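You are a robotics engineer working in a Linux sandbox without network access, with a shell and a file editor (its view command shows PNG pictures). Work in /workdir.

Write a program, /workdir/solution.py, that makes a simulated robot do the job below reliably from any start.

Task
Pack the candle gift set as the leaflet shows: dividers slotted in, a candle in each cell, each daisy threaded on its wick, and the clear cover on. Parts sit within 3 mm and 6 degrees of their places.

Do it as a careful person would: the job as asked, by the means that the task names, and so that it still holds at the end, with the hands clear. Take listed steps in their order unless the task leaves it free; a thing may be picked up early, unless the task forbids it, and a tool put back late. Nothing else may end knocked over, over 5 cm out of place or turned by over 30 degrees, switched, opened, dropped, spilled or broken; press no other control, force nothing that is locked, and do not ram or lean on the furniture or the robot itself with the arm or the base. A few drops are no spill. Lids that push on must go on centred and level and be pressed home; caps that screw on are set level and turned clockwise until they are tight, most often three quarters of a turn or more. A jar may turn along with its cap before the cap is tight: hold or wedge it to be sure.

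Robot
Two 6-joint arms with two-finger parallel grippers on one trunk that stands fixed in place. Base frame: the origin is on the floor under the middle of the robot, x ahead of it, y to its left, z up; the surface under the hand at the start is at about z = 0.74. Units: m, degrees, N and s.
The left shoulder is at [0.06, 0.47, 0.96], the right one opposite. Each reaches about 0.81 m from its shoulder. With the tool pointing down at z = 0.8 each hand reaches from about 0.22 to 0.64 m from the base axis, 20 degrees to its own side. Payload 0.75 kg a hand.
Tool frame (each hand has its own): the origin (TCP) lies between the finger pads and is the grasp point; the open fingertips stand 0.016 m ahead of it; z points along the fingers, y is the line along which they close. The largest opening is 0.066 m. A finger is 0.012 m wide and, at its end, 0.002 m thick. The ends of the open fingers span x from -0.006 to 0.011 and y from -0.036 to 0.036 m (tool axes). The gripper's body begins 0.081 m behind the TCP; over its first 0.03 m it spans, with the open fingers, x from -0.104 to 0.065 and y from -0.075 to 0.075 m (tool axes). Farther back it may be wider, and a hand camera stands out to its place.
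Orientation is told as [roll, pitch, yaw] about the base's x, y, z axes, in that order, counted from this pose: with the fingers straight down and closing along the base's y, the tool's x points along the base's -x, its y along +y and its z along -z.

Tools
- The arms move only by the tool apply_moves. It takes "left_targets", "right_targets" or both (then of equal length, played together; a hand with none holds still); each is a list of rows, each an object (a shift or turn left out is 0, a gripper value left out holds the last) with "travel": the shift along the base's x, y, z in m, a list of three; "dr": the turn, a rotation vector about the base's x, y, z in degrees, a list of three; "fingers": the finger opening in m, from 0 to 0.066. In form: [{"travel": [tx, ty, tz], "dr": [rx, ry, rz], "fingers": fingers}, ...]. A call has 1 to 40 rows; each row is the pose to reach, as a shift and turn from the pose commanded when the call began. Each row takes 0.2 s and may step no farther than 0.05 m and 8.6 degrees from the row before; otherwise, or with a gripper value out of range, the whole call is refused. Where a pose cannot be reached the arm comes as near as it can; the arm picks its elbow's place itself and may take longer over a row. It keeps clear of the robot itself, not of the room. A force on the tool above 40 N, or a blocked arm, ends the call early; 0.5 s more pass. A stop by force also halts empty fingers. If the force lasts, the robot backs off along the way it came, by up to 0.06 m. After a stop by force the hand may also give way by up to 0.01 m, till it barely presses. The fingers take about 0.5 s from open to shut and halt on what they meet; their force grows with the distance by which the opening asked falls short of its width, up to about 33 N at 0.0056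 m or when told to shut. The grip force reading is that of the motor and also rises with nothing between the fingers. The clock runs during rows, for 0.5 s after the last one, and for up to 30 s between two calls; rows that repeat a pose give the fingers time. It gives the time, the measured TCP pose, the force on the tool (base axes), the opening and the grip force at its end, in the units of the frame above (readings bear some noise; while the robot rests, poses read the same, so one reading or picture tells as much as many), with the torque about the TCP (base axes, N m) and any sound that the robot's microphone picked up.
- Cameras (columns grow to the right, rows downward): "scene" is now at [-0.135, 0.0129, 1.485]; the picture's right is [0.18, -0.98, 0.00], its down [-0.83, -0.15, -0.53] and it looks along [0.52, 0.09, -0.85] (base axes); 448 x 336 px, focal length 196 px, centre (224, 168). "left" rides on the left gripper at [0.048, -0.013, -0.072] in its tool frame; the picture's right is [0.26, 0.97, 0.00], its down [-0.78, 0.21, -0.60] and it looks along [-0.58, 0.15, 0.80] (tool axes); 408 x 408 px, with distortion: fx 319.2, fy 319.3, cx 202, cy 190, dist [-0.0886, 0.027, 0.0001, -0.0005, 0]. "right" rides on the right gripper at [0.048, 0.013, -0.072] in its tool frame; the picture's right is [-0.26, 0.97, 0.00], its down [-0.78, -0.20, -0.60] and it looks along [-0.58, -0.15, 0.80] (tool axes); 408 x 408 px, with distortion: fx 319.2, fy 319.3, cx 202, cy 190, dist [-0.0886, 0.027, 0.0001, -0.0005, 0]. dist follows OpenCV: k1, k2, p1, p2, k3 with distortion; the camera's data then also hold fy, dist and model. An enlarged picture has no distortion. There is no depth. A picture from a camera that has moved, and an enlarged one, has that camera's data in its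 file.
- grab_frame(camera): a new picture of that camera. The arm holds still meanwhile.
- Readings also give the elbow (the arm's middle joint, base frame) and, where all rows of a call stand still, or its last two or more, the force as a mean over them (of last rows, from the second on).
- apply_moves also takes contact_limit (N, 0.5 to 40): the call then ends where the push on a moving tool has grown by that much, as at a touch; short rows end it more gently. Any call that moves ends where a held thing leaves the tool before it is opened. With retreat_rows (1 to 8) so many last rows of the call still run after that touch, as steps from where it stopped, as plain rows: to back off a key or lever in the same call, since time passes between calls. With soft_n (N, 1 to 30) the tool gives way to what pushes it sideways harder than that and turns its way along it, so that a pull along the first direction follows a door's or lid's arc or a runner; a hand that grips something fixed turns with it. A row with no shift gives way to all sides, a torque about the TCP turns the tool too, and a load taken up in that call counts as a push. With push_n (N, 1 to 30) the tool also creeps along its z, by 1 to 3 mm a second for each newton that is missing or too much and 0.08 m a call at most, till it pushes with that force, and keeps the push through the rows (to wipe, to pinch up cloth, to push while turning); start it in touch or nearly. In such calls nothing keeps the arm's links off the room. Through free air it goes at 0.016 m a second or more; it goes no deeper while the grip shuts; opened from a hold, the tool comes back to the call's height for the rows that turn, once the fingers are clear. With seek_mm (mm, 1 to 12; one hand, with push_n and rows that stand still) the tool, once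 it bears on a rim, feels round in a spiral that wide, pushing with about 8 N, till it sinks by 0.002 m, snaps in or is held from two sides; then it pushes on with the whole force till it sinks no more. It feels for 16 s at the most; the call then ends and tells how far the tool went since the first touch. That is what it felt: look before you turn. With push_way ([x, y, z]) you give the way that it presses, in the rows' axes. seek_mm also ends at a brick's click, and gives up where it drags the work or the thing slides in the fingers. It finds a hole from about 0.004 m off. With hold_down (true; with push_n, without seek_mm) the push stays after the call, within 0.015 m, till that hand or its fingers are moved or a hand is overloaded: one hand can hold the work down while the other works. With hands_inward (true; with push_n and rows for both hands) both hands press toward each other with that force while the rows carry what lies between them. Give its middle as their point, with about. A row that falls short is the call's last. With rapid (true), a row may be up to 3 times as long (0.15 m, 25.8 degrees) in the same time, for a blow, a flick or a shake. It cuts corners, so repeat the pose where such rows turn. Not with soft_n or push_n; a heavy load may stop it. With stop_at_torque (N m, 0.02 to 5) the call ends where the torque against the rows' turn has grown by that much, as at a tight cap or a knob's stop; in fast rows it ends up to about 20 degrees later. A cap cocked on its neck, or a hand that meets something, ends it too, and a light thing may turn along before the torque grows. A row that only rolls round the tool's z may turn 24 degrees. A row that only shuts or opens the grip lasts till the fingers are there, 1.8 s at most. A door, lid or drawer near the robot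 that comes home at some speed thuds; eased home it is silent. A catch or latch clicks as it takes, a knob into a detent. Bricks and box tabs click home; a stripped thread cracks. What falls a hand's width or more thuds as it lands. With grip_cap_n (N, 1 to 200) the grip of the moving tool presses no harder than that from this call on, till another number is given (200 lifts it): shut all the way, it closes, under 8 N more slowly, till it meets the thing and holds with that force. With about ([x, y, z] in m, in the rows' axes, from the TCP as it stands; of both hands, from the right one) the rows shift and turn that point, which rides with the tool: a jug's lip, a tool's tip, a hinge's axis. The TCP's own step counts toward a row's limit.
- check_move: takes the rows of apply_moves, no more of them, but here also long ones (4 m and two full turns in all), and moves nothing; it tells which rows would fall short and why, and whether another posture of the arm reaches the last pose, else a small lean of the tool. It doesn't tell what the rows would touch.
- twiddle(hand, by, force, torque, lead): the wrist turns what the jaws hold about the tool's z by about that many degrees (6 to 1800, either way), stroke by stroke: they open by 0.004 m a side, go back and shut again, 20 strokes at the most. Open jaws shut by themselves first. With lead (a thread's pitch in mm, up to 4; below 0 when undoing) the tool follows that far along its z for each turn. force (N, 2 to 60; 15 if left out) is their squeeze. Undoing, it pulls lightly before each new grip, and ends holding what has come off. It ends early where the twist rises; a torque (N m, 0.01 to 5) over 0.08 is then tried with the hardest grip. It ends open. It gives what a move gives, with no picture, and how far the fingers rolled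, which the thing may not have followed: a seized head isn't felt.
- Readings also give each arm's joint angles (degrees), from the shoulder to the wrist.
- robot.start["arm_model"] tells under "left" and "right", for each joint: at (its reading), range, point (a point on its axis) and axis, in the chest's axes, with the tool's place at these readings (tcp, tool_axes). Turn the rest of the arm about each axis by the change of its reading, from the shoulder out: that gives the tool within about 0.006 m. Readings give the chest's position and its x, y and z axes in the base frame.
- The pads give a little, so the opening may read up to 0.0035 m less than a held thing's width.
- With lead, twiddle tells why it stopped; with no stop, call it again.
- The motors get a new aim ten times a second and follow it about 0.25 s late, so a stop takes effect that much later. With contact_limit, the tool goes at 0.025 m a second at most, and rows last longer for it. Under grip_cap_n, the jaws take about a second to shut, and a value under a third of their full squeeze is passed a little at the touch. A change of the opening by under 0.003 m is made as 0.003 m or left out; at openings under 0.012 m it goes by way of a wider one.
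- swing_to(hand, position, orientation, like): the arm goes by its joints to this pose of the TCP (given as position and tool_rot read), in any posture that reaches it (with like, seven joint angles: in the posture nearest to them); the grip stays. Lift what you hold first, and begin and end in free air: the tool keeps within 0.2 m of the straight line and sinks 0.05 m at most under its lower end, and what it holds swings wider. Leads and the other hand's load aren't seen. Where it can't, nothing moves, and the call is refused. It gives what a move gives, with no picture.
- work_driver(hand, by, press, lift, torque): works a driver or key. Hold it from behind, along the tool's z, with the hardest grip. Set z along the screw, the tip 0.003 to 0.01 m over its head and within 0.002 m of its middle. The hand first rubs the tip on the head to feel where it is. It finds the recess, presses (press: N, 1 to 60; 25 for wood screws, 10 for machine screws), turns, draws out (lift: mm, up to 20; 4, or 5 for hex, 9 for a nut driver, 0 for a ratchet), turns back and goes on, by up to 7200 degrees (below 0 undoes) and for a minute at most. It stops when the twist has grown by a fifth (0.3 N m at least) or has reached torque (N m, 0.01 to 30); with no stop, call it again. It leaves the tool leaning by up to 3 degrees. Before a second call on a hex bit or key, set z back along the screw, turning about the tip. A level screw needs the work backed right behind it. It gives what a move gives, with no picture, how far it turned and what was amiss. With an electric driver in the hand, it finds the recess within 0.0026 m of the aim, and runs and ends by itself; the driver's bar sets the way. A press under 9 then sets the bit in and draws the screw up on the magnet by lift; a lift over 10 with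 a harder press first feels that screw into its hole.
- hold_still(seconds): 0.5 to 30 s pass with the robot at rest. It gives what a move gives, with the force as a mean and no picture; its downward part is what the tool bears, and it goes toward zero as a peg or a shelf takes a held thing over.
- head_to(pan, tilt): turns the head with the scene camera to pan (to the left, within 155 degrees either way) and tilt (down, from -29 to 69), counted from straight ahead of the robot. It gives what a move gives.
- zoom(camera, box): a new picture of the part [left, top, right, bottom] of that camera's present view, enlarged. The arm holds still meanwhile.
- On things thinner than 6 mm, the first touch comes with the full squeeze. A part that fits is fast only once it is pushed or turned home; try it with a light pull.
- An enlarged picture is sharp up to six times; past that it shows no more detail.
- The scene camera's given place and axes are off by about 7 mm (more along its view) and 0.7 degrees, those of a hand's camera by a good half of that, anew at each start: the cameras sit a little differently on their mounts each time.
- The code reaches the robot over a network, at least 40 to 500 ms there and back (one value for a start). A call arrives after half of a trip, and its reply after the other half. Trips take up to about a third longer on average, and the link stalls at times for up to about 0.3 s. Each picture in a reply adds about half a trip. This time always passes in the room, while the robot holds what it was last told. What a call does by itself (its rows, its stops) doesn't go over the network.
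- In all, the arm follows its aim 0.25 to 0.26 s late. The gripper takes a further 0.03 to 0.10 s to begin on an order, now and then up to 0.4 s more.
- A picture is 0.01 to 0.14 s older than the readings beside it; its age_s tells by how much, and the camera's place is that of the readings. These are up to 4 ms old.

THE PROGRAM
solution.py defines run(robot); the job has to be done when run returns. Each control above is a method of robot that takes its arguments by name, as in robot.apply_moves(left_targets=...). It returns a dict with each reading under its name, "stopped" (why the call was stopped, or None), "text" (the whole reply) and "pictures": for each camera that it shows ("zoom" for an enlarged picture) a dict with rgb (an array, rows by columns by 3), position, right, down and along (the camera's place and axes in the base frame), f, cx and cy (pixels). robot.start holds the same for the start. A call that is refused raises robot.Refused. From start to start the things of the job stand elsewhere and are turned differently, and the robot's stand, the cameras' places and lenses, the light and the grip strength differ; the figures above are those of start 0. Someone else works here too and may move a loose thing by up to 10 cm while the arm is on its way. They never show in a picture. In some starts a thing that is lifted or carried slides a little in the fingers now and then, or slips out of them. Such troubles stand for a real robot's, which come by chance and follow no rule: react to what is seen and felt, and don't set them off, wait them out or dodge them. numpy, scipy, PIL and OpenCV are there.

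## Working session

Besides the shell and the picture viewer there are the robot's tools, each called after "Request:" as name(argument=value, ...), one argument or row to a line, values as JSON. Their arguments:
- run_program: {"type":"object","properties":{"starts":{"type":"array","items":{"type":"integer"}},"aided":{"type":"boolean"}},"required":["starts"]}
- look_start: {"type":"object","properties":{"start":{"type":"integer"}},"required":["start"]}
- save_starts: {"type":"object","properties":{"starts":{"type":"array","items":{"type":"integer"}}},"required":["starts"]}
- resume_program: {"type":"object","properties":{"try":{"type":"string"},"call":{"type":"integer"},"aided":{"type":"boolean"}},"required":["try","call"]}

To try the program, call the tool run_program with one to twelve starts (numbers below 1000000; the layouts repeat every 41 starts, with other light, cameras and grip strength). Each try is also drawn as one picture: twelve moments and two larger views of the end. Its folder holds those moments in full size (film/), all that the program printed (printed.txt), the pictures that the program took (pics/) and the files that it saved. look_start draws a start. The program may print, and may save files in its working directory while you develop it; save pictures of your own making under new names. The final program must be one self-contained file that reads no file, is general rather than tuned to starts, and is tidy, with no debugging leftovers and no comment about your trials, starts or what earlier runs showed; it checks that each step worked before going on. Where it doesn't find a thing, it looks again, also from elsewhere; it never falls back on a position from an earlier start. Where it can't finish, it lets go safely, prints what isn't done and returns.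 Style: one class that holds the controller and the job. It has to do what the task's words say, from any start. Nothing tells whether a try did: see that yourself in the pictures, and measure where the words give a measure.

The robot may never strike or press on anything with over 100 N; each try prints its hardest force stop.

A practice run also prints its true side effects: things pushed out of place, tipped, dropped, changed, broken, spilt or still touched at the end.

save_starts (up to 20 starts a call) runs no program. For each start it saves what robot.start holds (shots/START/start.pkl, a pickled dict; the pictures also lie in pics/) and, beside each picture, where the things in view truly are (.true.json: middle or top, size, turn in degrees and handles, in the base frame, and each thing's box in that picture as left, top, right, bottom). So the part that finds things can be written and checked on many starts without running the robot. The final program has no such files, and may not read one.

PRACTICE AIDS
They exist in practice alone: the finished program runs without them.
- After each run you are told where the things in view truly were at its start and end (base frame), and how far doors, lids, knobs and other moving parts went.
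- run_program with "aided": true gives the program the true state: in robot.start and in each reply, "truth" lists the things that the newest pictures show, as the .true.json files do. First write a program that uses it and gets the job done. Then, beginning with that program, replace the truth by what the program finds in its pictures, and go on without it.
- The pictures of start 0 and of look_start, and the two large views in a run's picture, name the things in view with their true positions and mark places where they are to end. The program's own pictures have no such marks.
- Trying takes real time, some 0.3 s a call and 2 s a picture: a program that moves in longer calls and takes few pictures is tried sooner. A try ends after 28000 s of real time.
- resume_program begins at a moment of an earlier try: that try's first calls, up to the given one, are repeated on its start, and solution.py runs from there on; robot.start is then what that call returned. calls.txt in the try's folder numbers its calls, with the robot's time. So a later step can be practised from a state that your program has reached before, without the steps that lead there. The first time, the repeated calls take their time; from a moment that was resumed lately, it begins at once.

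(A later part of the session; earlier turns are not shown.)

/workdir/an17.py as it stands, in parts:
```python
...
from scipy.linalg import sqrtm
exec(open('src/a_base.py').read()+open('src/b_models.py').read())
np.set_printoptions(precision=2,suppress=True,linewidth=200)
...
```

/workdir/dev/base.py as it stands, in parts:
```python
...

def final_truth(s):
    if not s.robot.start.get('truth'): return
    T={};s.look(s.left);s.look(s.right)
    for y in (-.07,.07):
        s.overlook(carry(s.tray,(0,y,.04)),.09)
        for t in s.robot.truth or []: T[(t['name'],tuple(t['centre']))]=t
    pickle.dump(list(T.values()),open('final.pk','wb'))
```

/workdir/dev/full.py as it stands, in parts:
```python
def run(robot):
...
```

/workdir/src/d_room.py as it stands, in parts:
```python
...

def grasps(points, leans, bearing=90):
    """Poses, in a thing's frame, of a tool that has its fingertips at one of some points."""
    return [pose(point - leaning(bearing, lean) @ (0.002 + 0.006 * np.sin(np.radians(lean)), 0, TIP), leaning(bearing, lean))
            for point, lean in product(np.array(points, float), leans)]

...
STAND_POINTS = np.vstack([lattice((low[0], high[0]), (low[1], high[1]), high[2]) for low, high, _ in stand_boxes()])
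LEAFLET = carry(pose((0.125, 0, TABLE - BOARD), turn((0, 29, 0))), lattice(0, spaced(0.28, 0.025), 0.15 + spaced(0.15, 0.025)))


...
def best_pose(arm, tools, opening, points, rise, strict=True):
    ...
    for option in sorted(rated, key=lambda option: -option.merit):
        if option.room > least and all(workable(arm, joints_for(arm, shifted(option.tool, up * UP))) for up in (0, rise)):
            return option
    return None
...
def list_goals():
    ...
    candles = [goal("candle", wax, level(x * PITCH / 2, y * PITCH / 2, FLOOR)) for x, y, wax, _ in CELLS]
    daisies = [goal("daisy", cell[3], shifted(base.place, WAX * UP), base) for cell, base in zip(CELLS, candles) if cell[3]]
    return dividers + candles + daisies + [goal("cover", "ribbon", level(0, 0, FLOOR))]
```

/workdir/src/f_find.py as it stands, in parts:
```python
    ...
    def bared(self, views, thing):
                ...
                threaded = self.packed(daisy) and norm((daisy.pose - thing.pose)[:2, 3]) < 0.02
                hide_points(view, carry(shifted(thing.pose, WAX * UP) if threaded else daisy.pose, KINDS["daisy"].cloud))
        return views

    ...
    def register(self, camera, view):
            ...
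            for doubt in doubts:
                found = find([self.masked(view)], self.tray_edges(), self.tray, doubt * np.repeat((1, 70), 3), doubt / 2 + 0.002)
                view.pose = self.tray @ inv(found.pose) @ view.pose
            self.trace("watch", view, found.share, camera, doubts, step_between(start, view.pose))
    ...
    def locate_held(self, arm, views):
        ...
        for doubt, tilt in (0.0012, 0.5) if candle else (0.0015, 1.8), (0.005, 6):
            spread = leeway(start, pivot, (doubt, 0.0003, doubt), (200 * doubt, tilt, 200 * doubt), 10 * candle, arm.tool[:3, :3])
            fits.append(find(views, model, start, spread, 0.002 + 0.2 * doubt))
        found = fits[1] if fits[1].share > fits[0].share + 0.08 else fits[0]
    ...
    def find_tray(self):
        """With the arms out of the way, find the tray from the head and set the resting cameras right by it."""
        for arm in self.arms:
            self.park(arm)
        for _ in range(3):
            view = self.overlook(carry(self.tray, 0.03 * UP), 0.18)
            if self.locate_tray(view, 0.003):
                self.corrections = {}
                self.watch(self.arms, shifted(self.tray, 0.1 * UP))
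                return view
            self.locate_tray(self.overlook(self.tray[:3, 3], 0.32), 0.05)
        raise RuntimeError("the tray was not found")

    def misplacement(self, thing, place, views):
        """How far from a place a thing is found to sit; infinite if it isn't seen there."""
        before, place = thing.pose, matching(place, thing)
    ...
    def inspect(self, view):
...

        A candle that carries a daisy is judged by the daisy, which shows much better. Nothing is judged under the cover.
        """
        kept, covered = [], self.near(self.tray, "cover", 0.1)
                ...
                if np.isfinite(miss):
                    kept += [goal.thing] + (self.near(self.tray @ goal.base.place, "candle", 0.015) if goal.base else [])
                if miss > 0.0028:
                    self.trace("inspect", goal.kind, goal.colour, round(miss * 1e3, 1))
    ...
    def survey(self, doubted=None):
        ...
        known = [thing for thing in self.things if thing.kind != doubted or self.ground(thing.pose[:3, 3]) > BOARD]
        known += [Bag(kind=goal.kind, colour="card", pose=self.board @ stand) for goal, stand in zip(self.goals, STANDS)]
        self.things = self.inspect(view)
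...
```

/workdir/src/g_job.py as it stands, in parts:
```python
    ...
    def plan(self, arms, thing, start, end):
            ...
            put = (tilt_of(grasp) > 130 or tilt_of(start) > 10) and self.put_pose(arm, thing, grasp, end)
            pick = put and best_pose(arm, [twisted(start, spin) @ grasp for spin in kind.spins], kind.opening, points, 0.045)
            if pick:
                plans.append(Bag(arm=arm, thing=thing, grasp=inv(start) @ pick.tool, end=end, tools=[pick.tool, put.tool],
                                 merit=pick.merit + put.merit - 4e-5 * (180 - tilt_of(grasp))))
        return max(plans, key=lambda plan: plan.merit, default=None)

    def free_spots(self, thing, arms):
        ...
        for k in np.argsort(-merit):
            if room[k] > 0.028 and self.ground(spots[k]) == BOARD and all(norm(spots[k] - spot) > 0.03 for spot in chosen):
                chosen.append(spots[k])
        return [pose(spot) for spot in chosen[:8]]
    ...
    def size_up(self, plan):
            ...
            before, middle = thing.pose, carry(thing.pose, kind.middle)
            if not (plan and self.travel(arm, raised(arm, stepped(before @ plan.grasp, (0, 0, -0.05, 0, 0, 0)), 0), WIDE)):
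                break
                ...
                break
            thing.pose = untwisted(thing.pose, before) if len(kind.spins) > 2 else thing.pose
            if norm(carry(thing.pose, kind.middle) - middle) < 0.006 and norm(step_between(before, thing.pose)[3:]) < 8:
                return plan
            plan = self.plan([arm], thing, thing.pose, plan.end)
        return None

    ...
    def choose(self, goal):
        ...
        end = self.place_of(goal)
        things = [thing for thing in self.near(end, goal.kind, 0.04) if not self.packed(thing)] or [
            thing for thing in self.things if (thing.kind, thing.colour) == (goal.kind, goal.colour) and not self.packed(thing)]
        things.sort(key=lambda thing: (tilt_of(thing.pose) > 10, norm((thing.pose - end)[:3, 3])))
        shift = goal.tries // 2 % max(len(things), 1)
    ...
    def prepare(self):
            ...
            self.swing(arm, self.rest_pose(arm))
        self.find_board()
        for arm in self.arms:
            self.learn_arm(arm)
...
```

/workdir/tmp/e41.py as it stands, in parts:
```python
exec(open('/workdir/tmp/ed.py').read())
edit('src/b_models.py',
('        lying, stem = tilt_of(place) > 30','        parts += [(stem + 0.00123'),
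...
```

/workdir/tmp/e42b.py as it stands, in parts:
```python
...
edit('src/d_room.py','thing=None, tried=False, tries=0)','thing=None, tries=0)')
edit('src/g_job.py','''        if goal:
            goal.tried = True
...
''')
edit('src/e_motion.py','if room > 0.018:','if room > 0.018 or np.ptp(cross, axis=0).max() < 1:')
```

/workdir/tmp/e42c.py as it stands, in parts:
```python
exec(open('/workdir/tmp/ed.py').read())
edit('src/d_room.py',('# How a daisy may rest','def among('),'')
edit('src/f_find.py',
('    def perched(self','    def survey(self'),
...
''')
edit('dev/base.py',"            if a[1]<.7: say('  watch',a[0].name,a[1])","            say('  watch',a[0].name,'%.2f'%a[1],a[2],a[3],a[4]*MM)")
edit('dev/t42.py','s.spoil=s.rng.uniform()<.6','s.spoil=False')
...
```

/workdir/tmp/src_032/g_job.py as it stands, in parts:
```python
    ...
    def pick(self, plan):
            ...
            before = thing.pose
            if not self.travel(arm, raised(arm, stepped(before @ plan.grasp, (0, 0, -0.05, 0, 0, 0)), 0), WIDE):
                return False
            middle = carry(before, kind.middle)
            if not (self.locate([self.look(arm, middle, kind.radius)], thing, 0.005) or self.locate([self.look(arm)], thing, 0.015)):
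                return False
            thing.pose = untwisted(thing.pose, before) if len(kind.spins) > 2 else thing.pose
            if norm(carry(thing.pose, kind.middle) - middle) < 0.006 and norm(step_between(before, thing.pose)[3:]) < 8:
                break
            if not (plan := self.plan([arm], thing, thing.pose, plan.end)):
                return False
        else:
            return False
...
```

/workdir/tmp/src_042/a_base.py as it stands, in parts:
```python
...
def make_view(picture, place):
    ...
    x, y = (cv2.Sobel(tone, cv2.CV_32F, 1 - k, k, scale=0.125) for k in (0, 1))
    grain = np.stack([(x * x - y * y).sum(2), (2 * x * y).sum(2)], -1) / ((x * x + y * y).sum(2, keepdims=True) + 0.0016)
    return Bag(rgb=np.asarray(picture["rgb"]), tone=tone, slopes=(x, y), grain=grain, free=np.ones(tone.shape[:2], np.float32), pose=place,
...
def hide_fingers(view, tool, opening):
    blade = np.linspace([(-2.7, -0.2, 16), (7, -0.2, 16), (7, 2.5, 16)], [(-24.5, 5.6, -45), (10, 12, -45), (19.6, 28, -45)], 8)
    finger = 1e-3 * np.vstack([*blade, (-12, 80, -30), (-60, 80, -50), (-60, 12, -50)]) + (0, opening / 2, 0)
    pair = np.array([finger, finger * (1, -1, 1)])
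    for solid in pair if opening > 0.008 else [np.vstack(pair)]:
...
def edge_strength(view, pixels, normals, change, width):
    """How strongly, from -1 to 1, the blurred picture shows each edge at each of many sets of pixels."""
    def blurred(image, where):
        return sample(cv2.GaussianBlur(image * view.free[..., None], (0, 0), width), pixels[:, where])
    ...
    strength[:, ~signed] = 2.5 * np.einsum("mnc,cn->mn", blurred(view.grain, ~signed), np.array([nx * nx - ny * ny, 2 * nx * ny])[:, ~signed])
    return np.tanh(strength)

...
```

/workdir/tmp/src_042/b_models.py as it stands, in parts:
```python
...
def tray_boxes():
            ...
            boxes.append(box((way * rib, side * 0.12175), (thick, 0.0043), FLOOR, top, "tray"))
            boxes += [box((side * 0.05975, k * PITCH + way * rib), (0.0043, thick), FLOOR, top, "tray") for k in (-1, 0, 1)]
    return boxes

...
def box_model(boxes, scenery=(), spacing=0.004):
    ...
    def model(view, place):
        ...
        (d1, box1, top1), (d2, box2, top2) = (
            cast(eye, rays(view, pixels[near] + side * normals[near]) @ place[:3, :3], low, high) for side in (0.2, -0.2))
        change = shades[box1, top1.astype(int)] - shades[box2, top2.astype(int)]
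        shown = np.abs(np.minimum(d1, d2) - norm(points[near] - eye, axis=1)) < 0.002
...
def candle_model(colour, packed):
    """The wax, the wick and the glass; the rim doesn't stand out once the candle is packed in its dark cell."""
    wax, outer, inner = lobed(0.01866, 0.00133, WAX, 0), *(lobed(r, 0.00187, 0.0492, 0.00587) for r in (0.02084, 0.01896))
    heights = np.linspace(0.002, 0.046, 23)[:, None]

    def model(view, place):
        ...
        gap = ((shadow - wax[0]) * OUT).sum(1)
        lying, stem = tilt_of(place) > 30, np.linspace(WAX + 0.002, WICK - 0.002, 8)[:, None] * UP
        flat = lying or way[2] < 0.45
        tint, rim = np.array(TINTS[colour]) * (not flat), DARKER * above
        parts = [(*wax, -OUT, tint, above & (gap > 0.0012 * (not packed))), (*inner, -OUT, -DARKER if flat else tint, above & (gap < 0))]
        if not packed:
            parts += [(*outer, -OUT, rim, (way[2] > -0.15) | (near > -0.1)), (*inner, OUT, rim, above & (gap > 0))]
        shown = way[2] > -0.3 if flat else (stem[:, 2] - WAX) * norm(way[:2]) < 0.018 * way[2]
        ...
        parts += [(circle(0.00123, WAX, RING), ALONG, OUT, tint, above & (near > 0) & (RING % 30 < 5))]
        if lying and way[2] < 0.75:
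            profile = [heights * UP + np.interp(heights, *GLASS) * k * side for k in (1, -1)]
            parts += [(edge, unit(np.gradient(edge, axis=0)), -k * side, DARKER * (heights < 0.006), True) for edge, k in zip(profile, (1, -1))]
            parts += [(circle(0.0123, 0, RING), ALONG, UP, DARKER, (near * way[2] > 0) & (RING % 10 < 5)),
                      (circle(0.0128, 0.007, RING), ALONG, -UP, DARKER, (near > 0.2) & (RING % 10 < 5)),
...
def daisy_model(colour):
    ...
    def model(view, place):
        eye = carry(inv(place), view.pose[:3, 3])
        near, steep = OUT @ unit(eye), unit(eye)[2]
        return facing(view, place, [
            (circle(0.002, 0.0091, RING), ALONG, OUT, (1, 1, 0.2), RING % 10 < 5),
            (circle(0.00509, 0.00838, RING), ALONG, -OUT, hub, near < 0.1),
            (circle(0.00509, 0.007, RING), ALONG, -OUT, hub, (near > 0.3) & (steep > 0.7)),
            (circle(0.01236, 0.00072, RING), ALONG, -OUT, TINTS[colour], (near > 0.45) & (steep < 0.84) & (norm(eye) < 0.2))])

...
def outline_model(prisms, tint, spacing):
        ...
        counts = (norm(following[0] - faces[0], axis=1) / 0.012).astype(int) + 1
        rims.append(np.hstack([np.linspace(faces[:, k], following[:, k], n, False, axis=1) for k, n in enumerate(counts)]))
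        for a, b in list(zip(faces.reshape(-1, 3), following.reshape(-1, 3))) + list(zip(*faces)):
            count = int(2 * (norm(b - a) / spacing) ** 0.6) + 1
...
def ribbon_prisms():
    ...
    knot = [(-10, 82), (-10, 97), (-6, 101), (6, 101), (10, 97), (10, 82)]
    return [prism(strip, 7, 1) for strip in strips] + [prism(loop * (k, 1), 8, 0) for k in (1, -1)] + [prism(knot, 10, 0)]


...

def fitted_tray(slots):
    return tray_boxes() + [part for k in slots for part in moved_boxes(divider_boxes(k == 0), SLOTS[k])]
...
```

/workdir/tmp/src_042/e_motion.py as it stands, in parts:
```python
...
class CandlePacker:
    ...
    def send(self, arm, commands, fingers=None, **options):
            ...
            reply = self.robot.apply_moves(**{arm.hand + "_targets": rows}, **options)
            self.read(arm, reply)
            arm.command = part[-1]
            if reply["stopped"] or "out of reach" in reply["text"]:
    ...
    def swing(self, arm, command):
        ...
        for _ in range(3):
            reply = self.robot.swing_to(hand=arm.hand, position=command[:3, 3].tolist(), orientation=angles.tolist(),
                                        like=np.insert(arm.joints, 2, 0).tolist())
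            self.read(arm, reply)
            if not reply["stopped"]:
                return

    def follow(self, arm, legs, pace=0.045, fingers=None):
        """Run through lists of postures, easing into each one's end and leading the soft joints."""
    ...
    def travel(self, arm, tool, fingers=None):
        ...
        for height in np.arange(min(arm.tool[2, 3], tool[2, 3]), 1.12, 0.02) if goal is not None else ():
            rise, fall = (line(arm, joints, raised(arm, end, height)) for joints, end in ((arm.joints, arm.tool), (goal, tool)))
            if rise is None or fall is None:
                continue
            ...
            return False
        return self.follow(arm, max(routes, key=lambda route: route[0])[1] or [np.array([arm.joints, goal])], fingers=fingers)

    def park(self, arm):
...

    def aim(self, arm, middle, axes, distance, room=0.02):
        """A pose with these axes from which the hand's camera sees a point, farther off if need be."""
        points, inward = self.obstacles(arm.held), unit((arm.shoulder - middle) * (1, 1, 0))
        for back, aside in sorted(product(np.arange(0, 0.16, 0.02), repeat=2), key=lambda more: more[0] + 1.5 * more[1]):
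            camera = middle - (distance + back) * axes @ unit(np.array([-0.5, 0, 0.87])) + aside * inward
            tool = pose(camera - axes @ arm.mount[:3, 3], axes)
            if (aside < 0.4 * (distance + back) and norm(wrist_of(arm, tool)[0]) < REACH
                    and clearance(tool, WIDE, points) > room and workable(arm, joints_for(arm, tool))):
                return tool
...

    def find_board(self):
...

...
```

```bash
cd /workdir; cp -r src tmp/src_043; python3 - <<'E'
exec(open('/workdir/tmp/ed.py').read())
edit('src/a_base.py',
('    grain = np.stack([(x * x - y * y)','               focal='),
'''    grain = np.stack([(x * x - y * y).sum(2), (2 * x * y).sum(2)], -1) / ((x * x + y * y).sum(2)[..., None] + 0.0016)
    return Bag(rgb=np.asarray(picture["rgb"]), tone=tone, slopes=(x, y), grain=grain,
               free=np.ones(tone.shape[:2], np.float32), pose=place,
''',
'''    blade = np.linspace([(-2.7, -0.2, 16), (7, -0.2, 16), (7, 2.5, 16)], [(-24.5, 5.6, -45), (10, 12, -45), (19.6, 28, -45)], 8)
''','''    blade = np.linspace([(-2.7, -0.2, 16), (7, -0.2, 16), (7, 2.5, 16)],
                        [(-24.5, 5.6, -45), (10, 12, -45), (19.6, 28, -45)], 8)
''',
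('    def blurred(image, where):','    return np.tanh(strength)'),
'''    def along(image, weights, where):
        values = sample(cv2.GaussianBlur(image * view.free[..., None], (0, 0), width), pixels[:, where])
        return np.einsum("mnc,nc->mn", values, np.float32(weights[where]))

    signed, strength, (nx, ny) = change.any(1), np.zeros(pixels.shape[:2]), normals.T[..., None]
    strength[:, signed] = 6 * width * sum(along(slope, change * n, signed) for slope, n in zip(view.slopes, (nx, ny)))
    strength[:, ~signed] = 2.5 * along(view.grain, np.c_[nx * nx - ny * ny, 2 * nx * ny], ~signed)
''')
edit('src/b_models.py',
'''            boxes += [box((side * 0.05975, k * PITCH + way * rib), (0.0043, thick), FLOOR, top, "tray") for k in (-1, 0, 1)]
''','''            for k in (-1, 0, 1):
                boxes.append(box((side * 0.05975, k * PITCH + way * rib), (0.0043, thick), FLOOR, top, "tray"))
''',
'''            cast(eye, rays(view, pixels[near] + side * normals[near]) @ place[:3, :3], low, high) for side in (0.2, -0.2))
''','''            cast(eye, rays(view, pixels[near] + k * normals[near]) @ place[:3, :3], low, high) for k in (0.2, -0.2))
''',
'''    wax, outer, inner = lobed(0.01866, 0.00133, WAX, 0), *(lobed(r, 0.00187, 0.0492, 0.00587) for r in (0.02084, 0.01896))
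    heights = np.linspace(0.002, 0.046, 23)[:, None]
''','''    wax, heights = lobed(0.01866, 0.00133, WAX, 0), np.linspace(0.002, 0.046, 23)[:, None]
    outer, inner = (lobed(radius, 0.00187, 0.0492, 0.00587) for radius in (0.02084, 0.01896))
''',
'''        lying, stem = tilt_of(place) > 30,''','''        fallen, stem = tilt_of(place) > 30,''',
'flat = lying or way','flat = fallen or way','if lying and way[2]','if fallen and way[2]',
'''(not packed))), (*inner, -OUT, -DARKER''','''(not packed))),
                 (*inner, -OUT, -DARKER''',
'''            parts += [(*outer, -OUT, rim, (way[2] > -0.15) | (near > -0.1)), (*inner, OUT, rim, above & (gap > 0))]''',
'''            parts += [(*outer, -OUT, rim, (way[2] > -0.15) | (near > -0.1)), (*inner, OUT, rim, above & (gap > 0))]''',
('            profile = [heights * UP','            parts += [(circle(0.0123'),
'''            for k in (1, -1):
                edge = heights * UP + np.interp(heights, *GLASS) * k * side
                parts.append((edge, unit(np.gradient(edge, axis=0)), -k * side, DARKER * (heights < 0.006), True))
''',
'''        near, steep = OUT @ unit(eye), unit(eye)[2]
''','''        near, steep = OUT @ unit(eye), unit(eye)[2]
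        aslant = steep < 0.84 and norm(eye) < 0.2
''','(near > 0.45) & (steep < 0.84) & (norm(eye) < 0.2))])','(near > 0.45) & aslant)])',
'''        rims.append(np.hstack([np.linspace(faces[:, k], following[:, k], n, False, axis=1) for k, n in enumerate(counts)]))
''','''        sides = [np.linspace(faces[:, k], following[:, k], count, False, axis=1) for k, count in enumerate(counts)]
        rims.append(np.hstack(sides))
''',
'''    return [prism(strip, 7, 1) for strip in strips] + [prism(loop * (k, 1), 8, 0) for k in (1, -1)] + [prism(knot, 10, 0)]
''','''    bow = [prism(loop * (k, 1), 8, 0) for k in (1, -1)] + [prism(knot, 10, 0)]
    return [prism(strip, 7, 1) for strip in strips] + bow
''')
edit('src/d_room.py',
('    return [pose(point - leaning(bearing, lean)','\n\nROUND'),
'''    return [stepped(pose(point, leaning(90, lean)), (-0.002 - 0.006 * np.sin(np.radians(lean)), 0, -TIP, 0, 0, 0))
            for point, lean in product(points, leans)]
''','def grasps(points, leans, bearing=90):','def grasps(points, leans):',
'''turn((0, 29, 0))), lattice(0,''','''turn((0, 29, 0))),
                lattice(0,''',
'''        if option.room > least and all(workable(arm, joints_for(arm, shifted(option.tool, up * UP))) for up in (0, rise)):
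''','''        ends = option.tool, shifted(option.tool, rise * UP)
        if option.room > least and all(workable(arm, joints_for(arm, tool)) for tool in ends):
''',
'''    daisies = [goal("daisy", cell[3], shifted(base.place, WAX * UP), base) for cell, base in zip(CELLS, candles) if cell[3]]
''','''    daisies = [goal("daisy", petals, shifted(candle.place, WAX * UP), candle)
               for (*_, petals), candle in zip(CELLS, candles) if petals]
''')
edit('src/e_motion.py',
('            reply = self.robot.swing_to(','            self.read(arm, reply)\n            if not reply["stopped"]'),
'''            try:
                reply = self.robot.swing_to(hand=arm.hand, position=command[:3, 3].tolist(),
                                            orientation=angles.tolist(), like=np.insert(arm.joints, 2, 0).tolist())
            except self.robot.Refused:
                arm.command = forward(arm, arm.joints)[0]
                return
''',
'''            rise, fall = (line(arm, joints, raised(arm, end, height)) for joints, end in ((arm.joints, arm.tool), (goal, tool)))
''','''            rise = line(arm, arm.joints, raised(arm, arm.tool, height))
            fall = line(arm, goal, raised(arm, tool, height))
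''',
'''        return self.follow(arm, max(routes, key=lambda route: route[0])[1] or [np.array([arm.joints, goal])], fingers=fingers)
''','''        legs = max(routes, key=lambda route: route[0])[1]
        return self.follow(arm, legs or [np.array([arm.joints, goal])], fingers=fingers)
''',
'''        for back, aside in sorted(product(np.arange(0, 0.16, 0.02), repeat=2), key=lambda more: more[0] + 1.5 * more[1]):
''','''        retreats = product(np.arange(0, 0.16, 0.02), repeat=2)
        for back, aside in sorted(retreats, key=lambda retreat: retreat[0] + 1.5 * retreat[1]):
''',
('    def find_board(self):','    def learn_camera'),
'''    def find_board(self, pan):
        """Find the board with the tray and the dividers on it, and correct the head camera's pose by it."""
        self.robot.head_to(pan=pan, tilt=48)
        picture = self.robot.grab_frame(camera="scene")["pictures"]["scene"]
        self.head = make_view(picture, camera_pose(picture))
        middle, shifts = level(0.48, 0.12, BOARD), lattice(spaced(0.15, 0.005), spaced(0.35, 0.005), 0)
        model, spread = board_model(), np.array([0.012] * 3 + [0.8, 0.8, 1.5])
        scores = sweep(self.overlook(middle[:3, 3], 0.6), model, middle, shifts, 0.004, 500)
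        for _ in range(4):
            place = shifted(middle, shifts[scores.argmax()])
            scores[norm(shifts - shifts[scores.argmax()], axis=1) < 0.03] = -1
            views = [self.overlook(carry(place, (-0.06, 0, 0)), radius) for radius in (0.45, 0.23)]
            found = fit(views, model, hunt(views[:1], model, place, spread, (0.012, 0.006, 0.003, 0.002)), spread,
                        (0.006, 0.004, 0.003, 0.002), place)
            self.trace("board", views[0], model, place, found)
            if found.share > 0.5:
                self.board = self.tray = level(*found.pose[:2, 3], BOARD)
                self.head_error = self.board @ inv(found.pose)
                self.head.pose = self.head_error @ self.head.pose
                return True
        return False

''',
'''        model, sightings = box_model(tray_boxes() + board_boxes(range(4)), TABLE_TOP), []
        toward = np.sign(arm.shoulder[1])
''','''        model, sightings, toward = board_model(), [], np.sign(arm.shoulder[1])
''',
'''            tool = self.aim(arm, middle, leaning(heading(middle - arm.shoulder) + swing * toward, lean, roll * toward), distance, 0.045)
''','''            axes = leaning(heading(middle - arm.shoulder) + swing * toward, lean, roll * toward)
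            tool = self.aim(arm, middle, axes, distance)
''','def aim(self, arm, middle, axes, distance, room=0.02):','def aim(self, arm, middle, axes, distance):','points) > room and workable','points) > 0.045 and workable')
edit('src/b_models.py','''def fitted_tray(slots):''','''def board_model():
    """The board as the job begins, with the empty tray and the dividers in their stands."""
    return box_model(tray_boxes() + board_boxes(range(4)), TABLE_TOP)


def fitted_tray(slots):''')
edit('src/f_find.py',
'''                hide_points(view, carry(shifted(thing.pose, WAX * UP) if threaded else daisy.pose, KINDS["daisy"].cloud))
''','''                place = shifted(thing.pose, WAX * UP) if threaded else daisy.pose
                hide_points(view, carry(place, KINDS["daisy"].cloud))
''',
'''                found = find([self.masked(view)], self.tray_edges(), self.tray, doubt * np.repeat((1, 70), 3), doubt / 2 + 0.002)
''','''                spread = doubt * np.repeat((1, 70), 3)
                found = find([self.masked(view)], self.tray_edges(), self.tray, spread, doubt / 2 + 0.002)
''',
'''            spread = leeway(start, pivot, (doubt, 0.0003, doubt), (200 * doubt, tilt, 200 * doubt), 10 * candle, arm.tool[:3, :3])
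''','''            turns = 200 * doubt, tilt, 200 * doubt
            spread = leeway(start, pivot, (doubt, 0.0003, doubt), turns, 10 * candle, arm.tool[:3, :3])
''',
'''        A candle that carries a daisy is judged by the daisy, which shows much better. Nothing is judged under the cover.
''','''        A candle that carries a daisy is judged by the daisy, which shows better. Nothing is judged under the cover.
''',
'''                    kept += [goal.thing] + (self.near(self.tray @ goal.base.place, "candle", 0.015) if goal.base else [])
''','''                    kept.append(goal.thing)
                    kept += self.near(self.tray @ goal.base.place, "candle", 0.015) if goal.base else []
''',
'''pose=self.board @ stand) for goal, stand in zip(self.goals, STANDS)]''','''pose=self.board @ at) for goal, at in zip(self.goals, STANDS)]''',
('        """With the arms out of the way, find the tray','        raise RuntimeError("the tray was not found")'),
'''        """With the arms out of the way, find the tray from the head and set the resting cameras right by it.

        A tray that has moved is first sought widely, from the head or else from a hand.
        """
        for arm in self.arms:
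            self.park(arm)
        for arm in (None, None, *self.arms, None):
            view = self.overlook(carry(self.tray, 0.03 * UP), 0.18)
            if self.locate_tray(view, 0.003):
                self.corrections = {}
                self.watch(self.arms, shifted(self.tray, 0.1 * UP))
                return view
            self.locate_tray(self.look(arm) if arm else self.overlook(self.tray[:3, 3], 0.32), 0.05)
''')
edit('src/g_job.py',
'''            pick = put and best_pose(arm, [twisted(start, spin) @ grasp for spin in kind.spins], kind.opening, points, 0.045)
            if pick:
                plans.append(Bag(arm=arm, thing=thing, grasp=inv(start) @ pick.tool, end=end, tools=[pick.tool, put.tool],
                                 merit=pick.merit + put.merit - 4e-5 * (180 - tilt_of(grasp))))
''','''            tools = [twisted(start, spin) @ grasp for spin in kind.spins]
            if pick := put and best_pose(arm, tools, kind.opening, points, 0.045):
                merit = pick.merit + put.merit - 4e-5 * (180 - tilt_of(grasp))
                plans.append(Bag(arm=arm, thing=thing, grasp=inv(start) @ pick.tool, end=end,
                                 tools=[pick.tool, put.tool], merit=merit))
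''',
'''            if room[k] > 0.028 and self.ground(spots[k]) == BOARD and all(norm(spots[k] - spot) > 0.03 for spot in chosen):
''','''            apart = all(norm(spots[k] - spot) > 0.03 for spot in chosen)
            if apart and room[k] > 0.028 and self.ground(spots[k]) == BOARD:
''',
('            if not (plan and self.travel(arm, raised(arm, stepped(before','            thing.pose = untwisted'),
'''            if not self.travel(arm, raised(arm, stepped(before @ plan.grasp, (0, 0, -0.05, 0, 0, 0)), 0), WIDE):
                break
            if not (self.locate([self.look(arm, middle, kind.radius)], thing, 0.005)
                    or self.locate([self.look(arm)], thing, 0.015)):
                break
''',
'''            plan = self.plan([arm], thing, thing.pose, plan.end)
''','''            if not (plan := self.plan([arm], thing, thing.pose, plan.end)):
                break
''',
('        things = [thing for thing in self.near(end, goal.kind, 0.04)','        things.sort('),
'''        loose = [thing for thing in self.things if not self.packed(thing)]
        things = [thing for thing in self.near(end, goal.kind, 0.04) if among(thing, loose)]
        things = things or [thing for thing in loose if (thing.kind, thing.colour) == (goal.kind, goal.colour)]
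''',
'''        self.find_board()
''','''        if not any(self.find_board(pan) for pan in (6, 20, -8)):
            raise RuntimeError("the work board was not found")
''')
edit('dev/base.py',('def final_truth(s):',None),'''def final_truth(s):
    if not s.robot.start.get('truth') or s.tray is None: return
    T={}
    for p,r in (((0,-.07,.04),.09),((0,.07,.04),.09),((-.069,0,.02),.01),((0,0,.1),.01)):
        s.overlook(carry(s.tray,p),r)
        for t in s.robot.truth or []: T[(t['name'],tuple(t['centre']))]=t
    s.look(s.left,carry(s.tray,(0,0,.1)),.01)
    for t in s.robot.truth or []: T[(t['name'],tuple(t['centre']))]=t
    pickle.dump(list(T.values()),open('final.pk','wb'))
''')
E
grep -n '.\{121,\}' src/*.py | grep -v 'self.trace(' | cut -c1-190
cat > tmp/unused.py <<'E'
import ast,re
s=open('/workdir/solution.py').read();t=ast.parse(s)
names=set()
for n in ast.walk(t):
    if isinstance(n,ast.FunctionDef):
        names.add(n.name)
        loc={x.id for x in ast.walk(n) if isinstance(x,ast.Name) and isinstance(x.ctx,ast.Store)}|{a.arg for a in n.args.args}
        used={x.id for x in ast.walk(n) if isinstance(x,ast.Name) and isinstance(x.ctx,ast.Load)}
        if loc-used-{'_','self'}: print('unused in',n.name,loc-used-{'_','self'})
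for n in t.body:
    if isinstance(n,ast.Assign): names|={x.id for tg in n.targets for x in ast.walk(tg) if isinstance(x,ast.Name)}
    if isinstance(n,(ast.Import,ast.ImportFrom)): names|={a.asname or a.name for a in n.names}
print([n for n in names if len(re.findall(r'\b%s\b'%n,s))<2])
kw={k.arg for n in ast.walk(t) if isinstance(n,ast.Call) and getattr(n.func,'id','')=='Bag' for k in n.keywords if k.arg}|{n.attr for n in ast.walk(t) if isinstance(n,ast.Attribute) and isinstance(n.ctx,ast.Store)}
print([k for k in kw if k not in {n.attr for n in ast.walk(t) if isinstance(n,ast.Attribute) and isinstance(n.ctx,ast.Load)}])
E
python3 build.py; python3 tmp/unused.py
python3 - <<'E'
import glob,numpy as np,pickle
def ld(d):
    g={};exec(''.join(open(f).read() for f in sorted(glob.glob(d+'/*.py'))),g);return g
a,b=ld('/workdir/tmp/src_043'),ld('/workdir/src')
for k in a['KINDS']: print(k,np.abs(np.array(a['KINDS'][k].grasps)-np.array(b['KINDS'][k].grasps)).max())
n=0
for f in sorted(glob.glob('/workdir/runs/043_start14/g*_locate.pkl'))[::12]:
    g=pickle.load(open(f,'rb'));d=pickle.load(open(glob.glob(f"/workdir/runs/043_start14/v{g['view']}_*")[0],'rb'));r=[]
    for m in (a,b):
        v=m['make_view'](d['picture'],d['pose']);r.append(m['find']([v],m['model_of'](*g['more'][:2]),g['start'],np.array([.003]*3+[1,1,5]),.003))
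    print(g['more'][0],round(r[0].share,2),round(r[1].share,2),np.abs(r[0].pose-r[1].pose).max().round(6),end=' | ')
E
```

```text
1690 lines
['__init__']
[]
long divider 0.0
short divider 0.0
candle 0.0
daisy 0.0
cover 0.0
short divider 0.95 0.95 0.0 | candle 0.25 0.25 0.0 | short divider 0.84 0.84 0.0 | daisy 1.0 1.0 0.0 | candle 0.92 0.92 0.0 | candle 0.17 0.17 0.0 | daisy 1.0 1.0 0.0 | candle 0.73 0.73 0.0 | daisy 1.0 1.0 0.0 | daisy 0.97 0.97 0.0 | candle 0.76 0.76 0.0 | daisy 0.75 0.75 0.0 | candle 0.7 0.7 0.0 | candle 0.56 0.56 0.0 | candle 0.58 0.58 0.0 | daisy 0.79 0.79 0.0 | daisy 0.82 0.82 0.0 | daisy 0.8 0.8 0.0 | daisy 1.0 1.0 0.0 | 
```

```bash
cd /workdir; python3 build.py dev/base.py dev/full.py
```

```text
1802 lines
```

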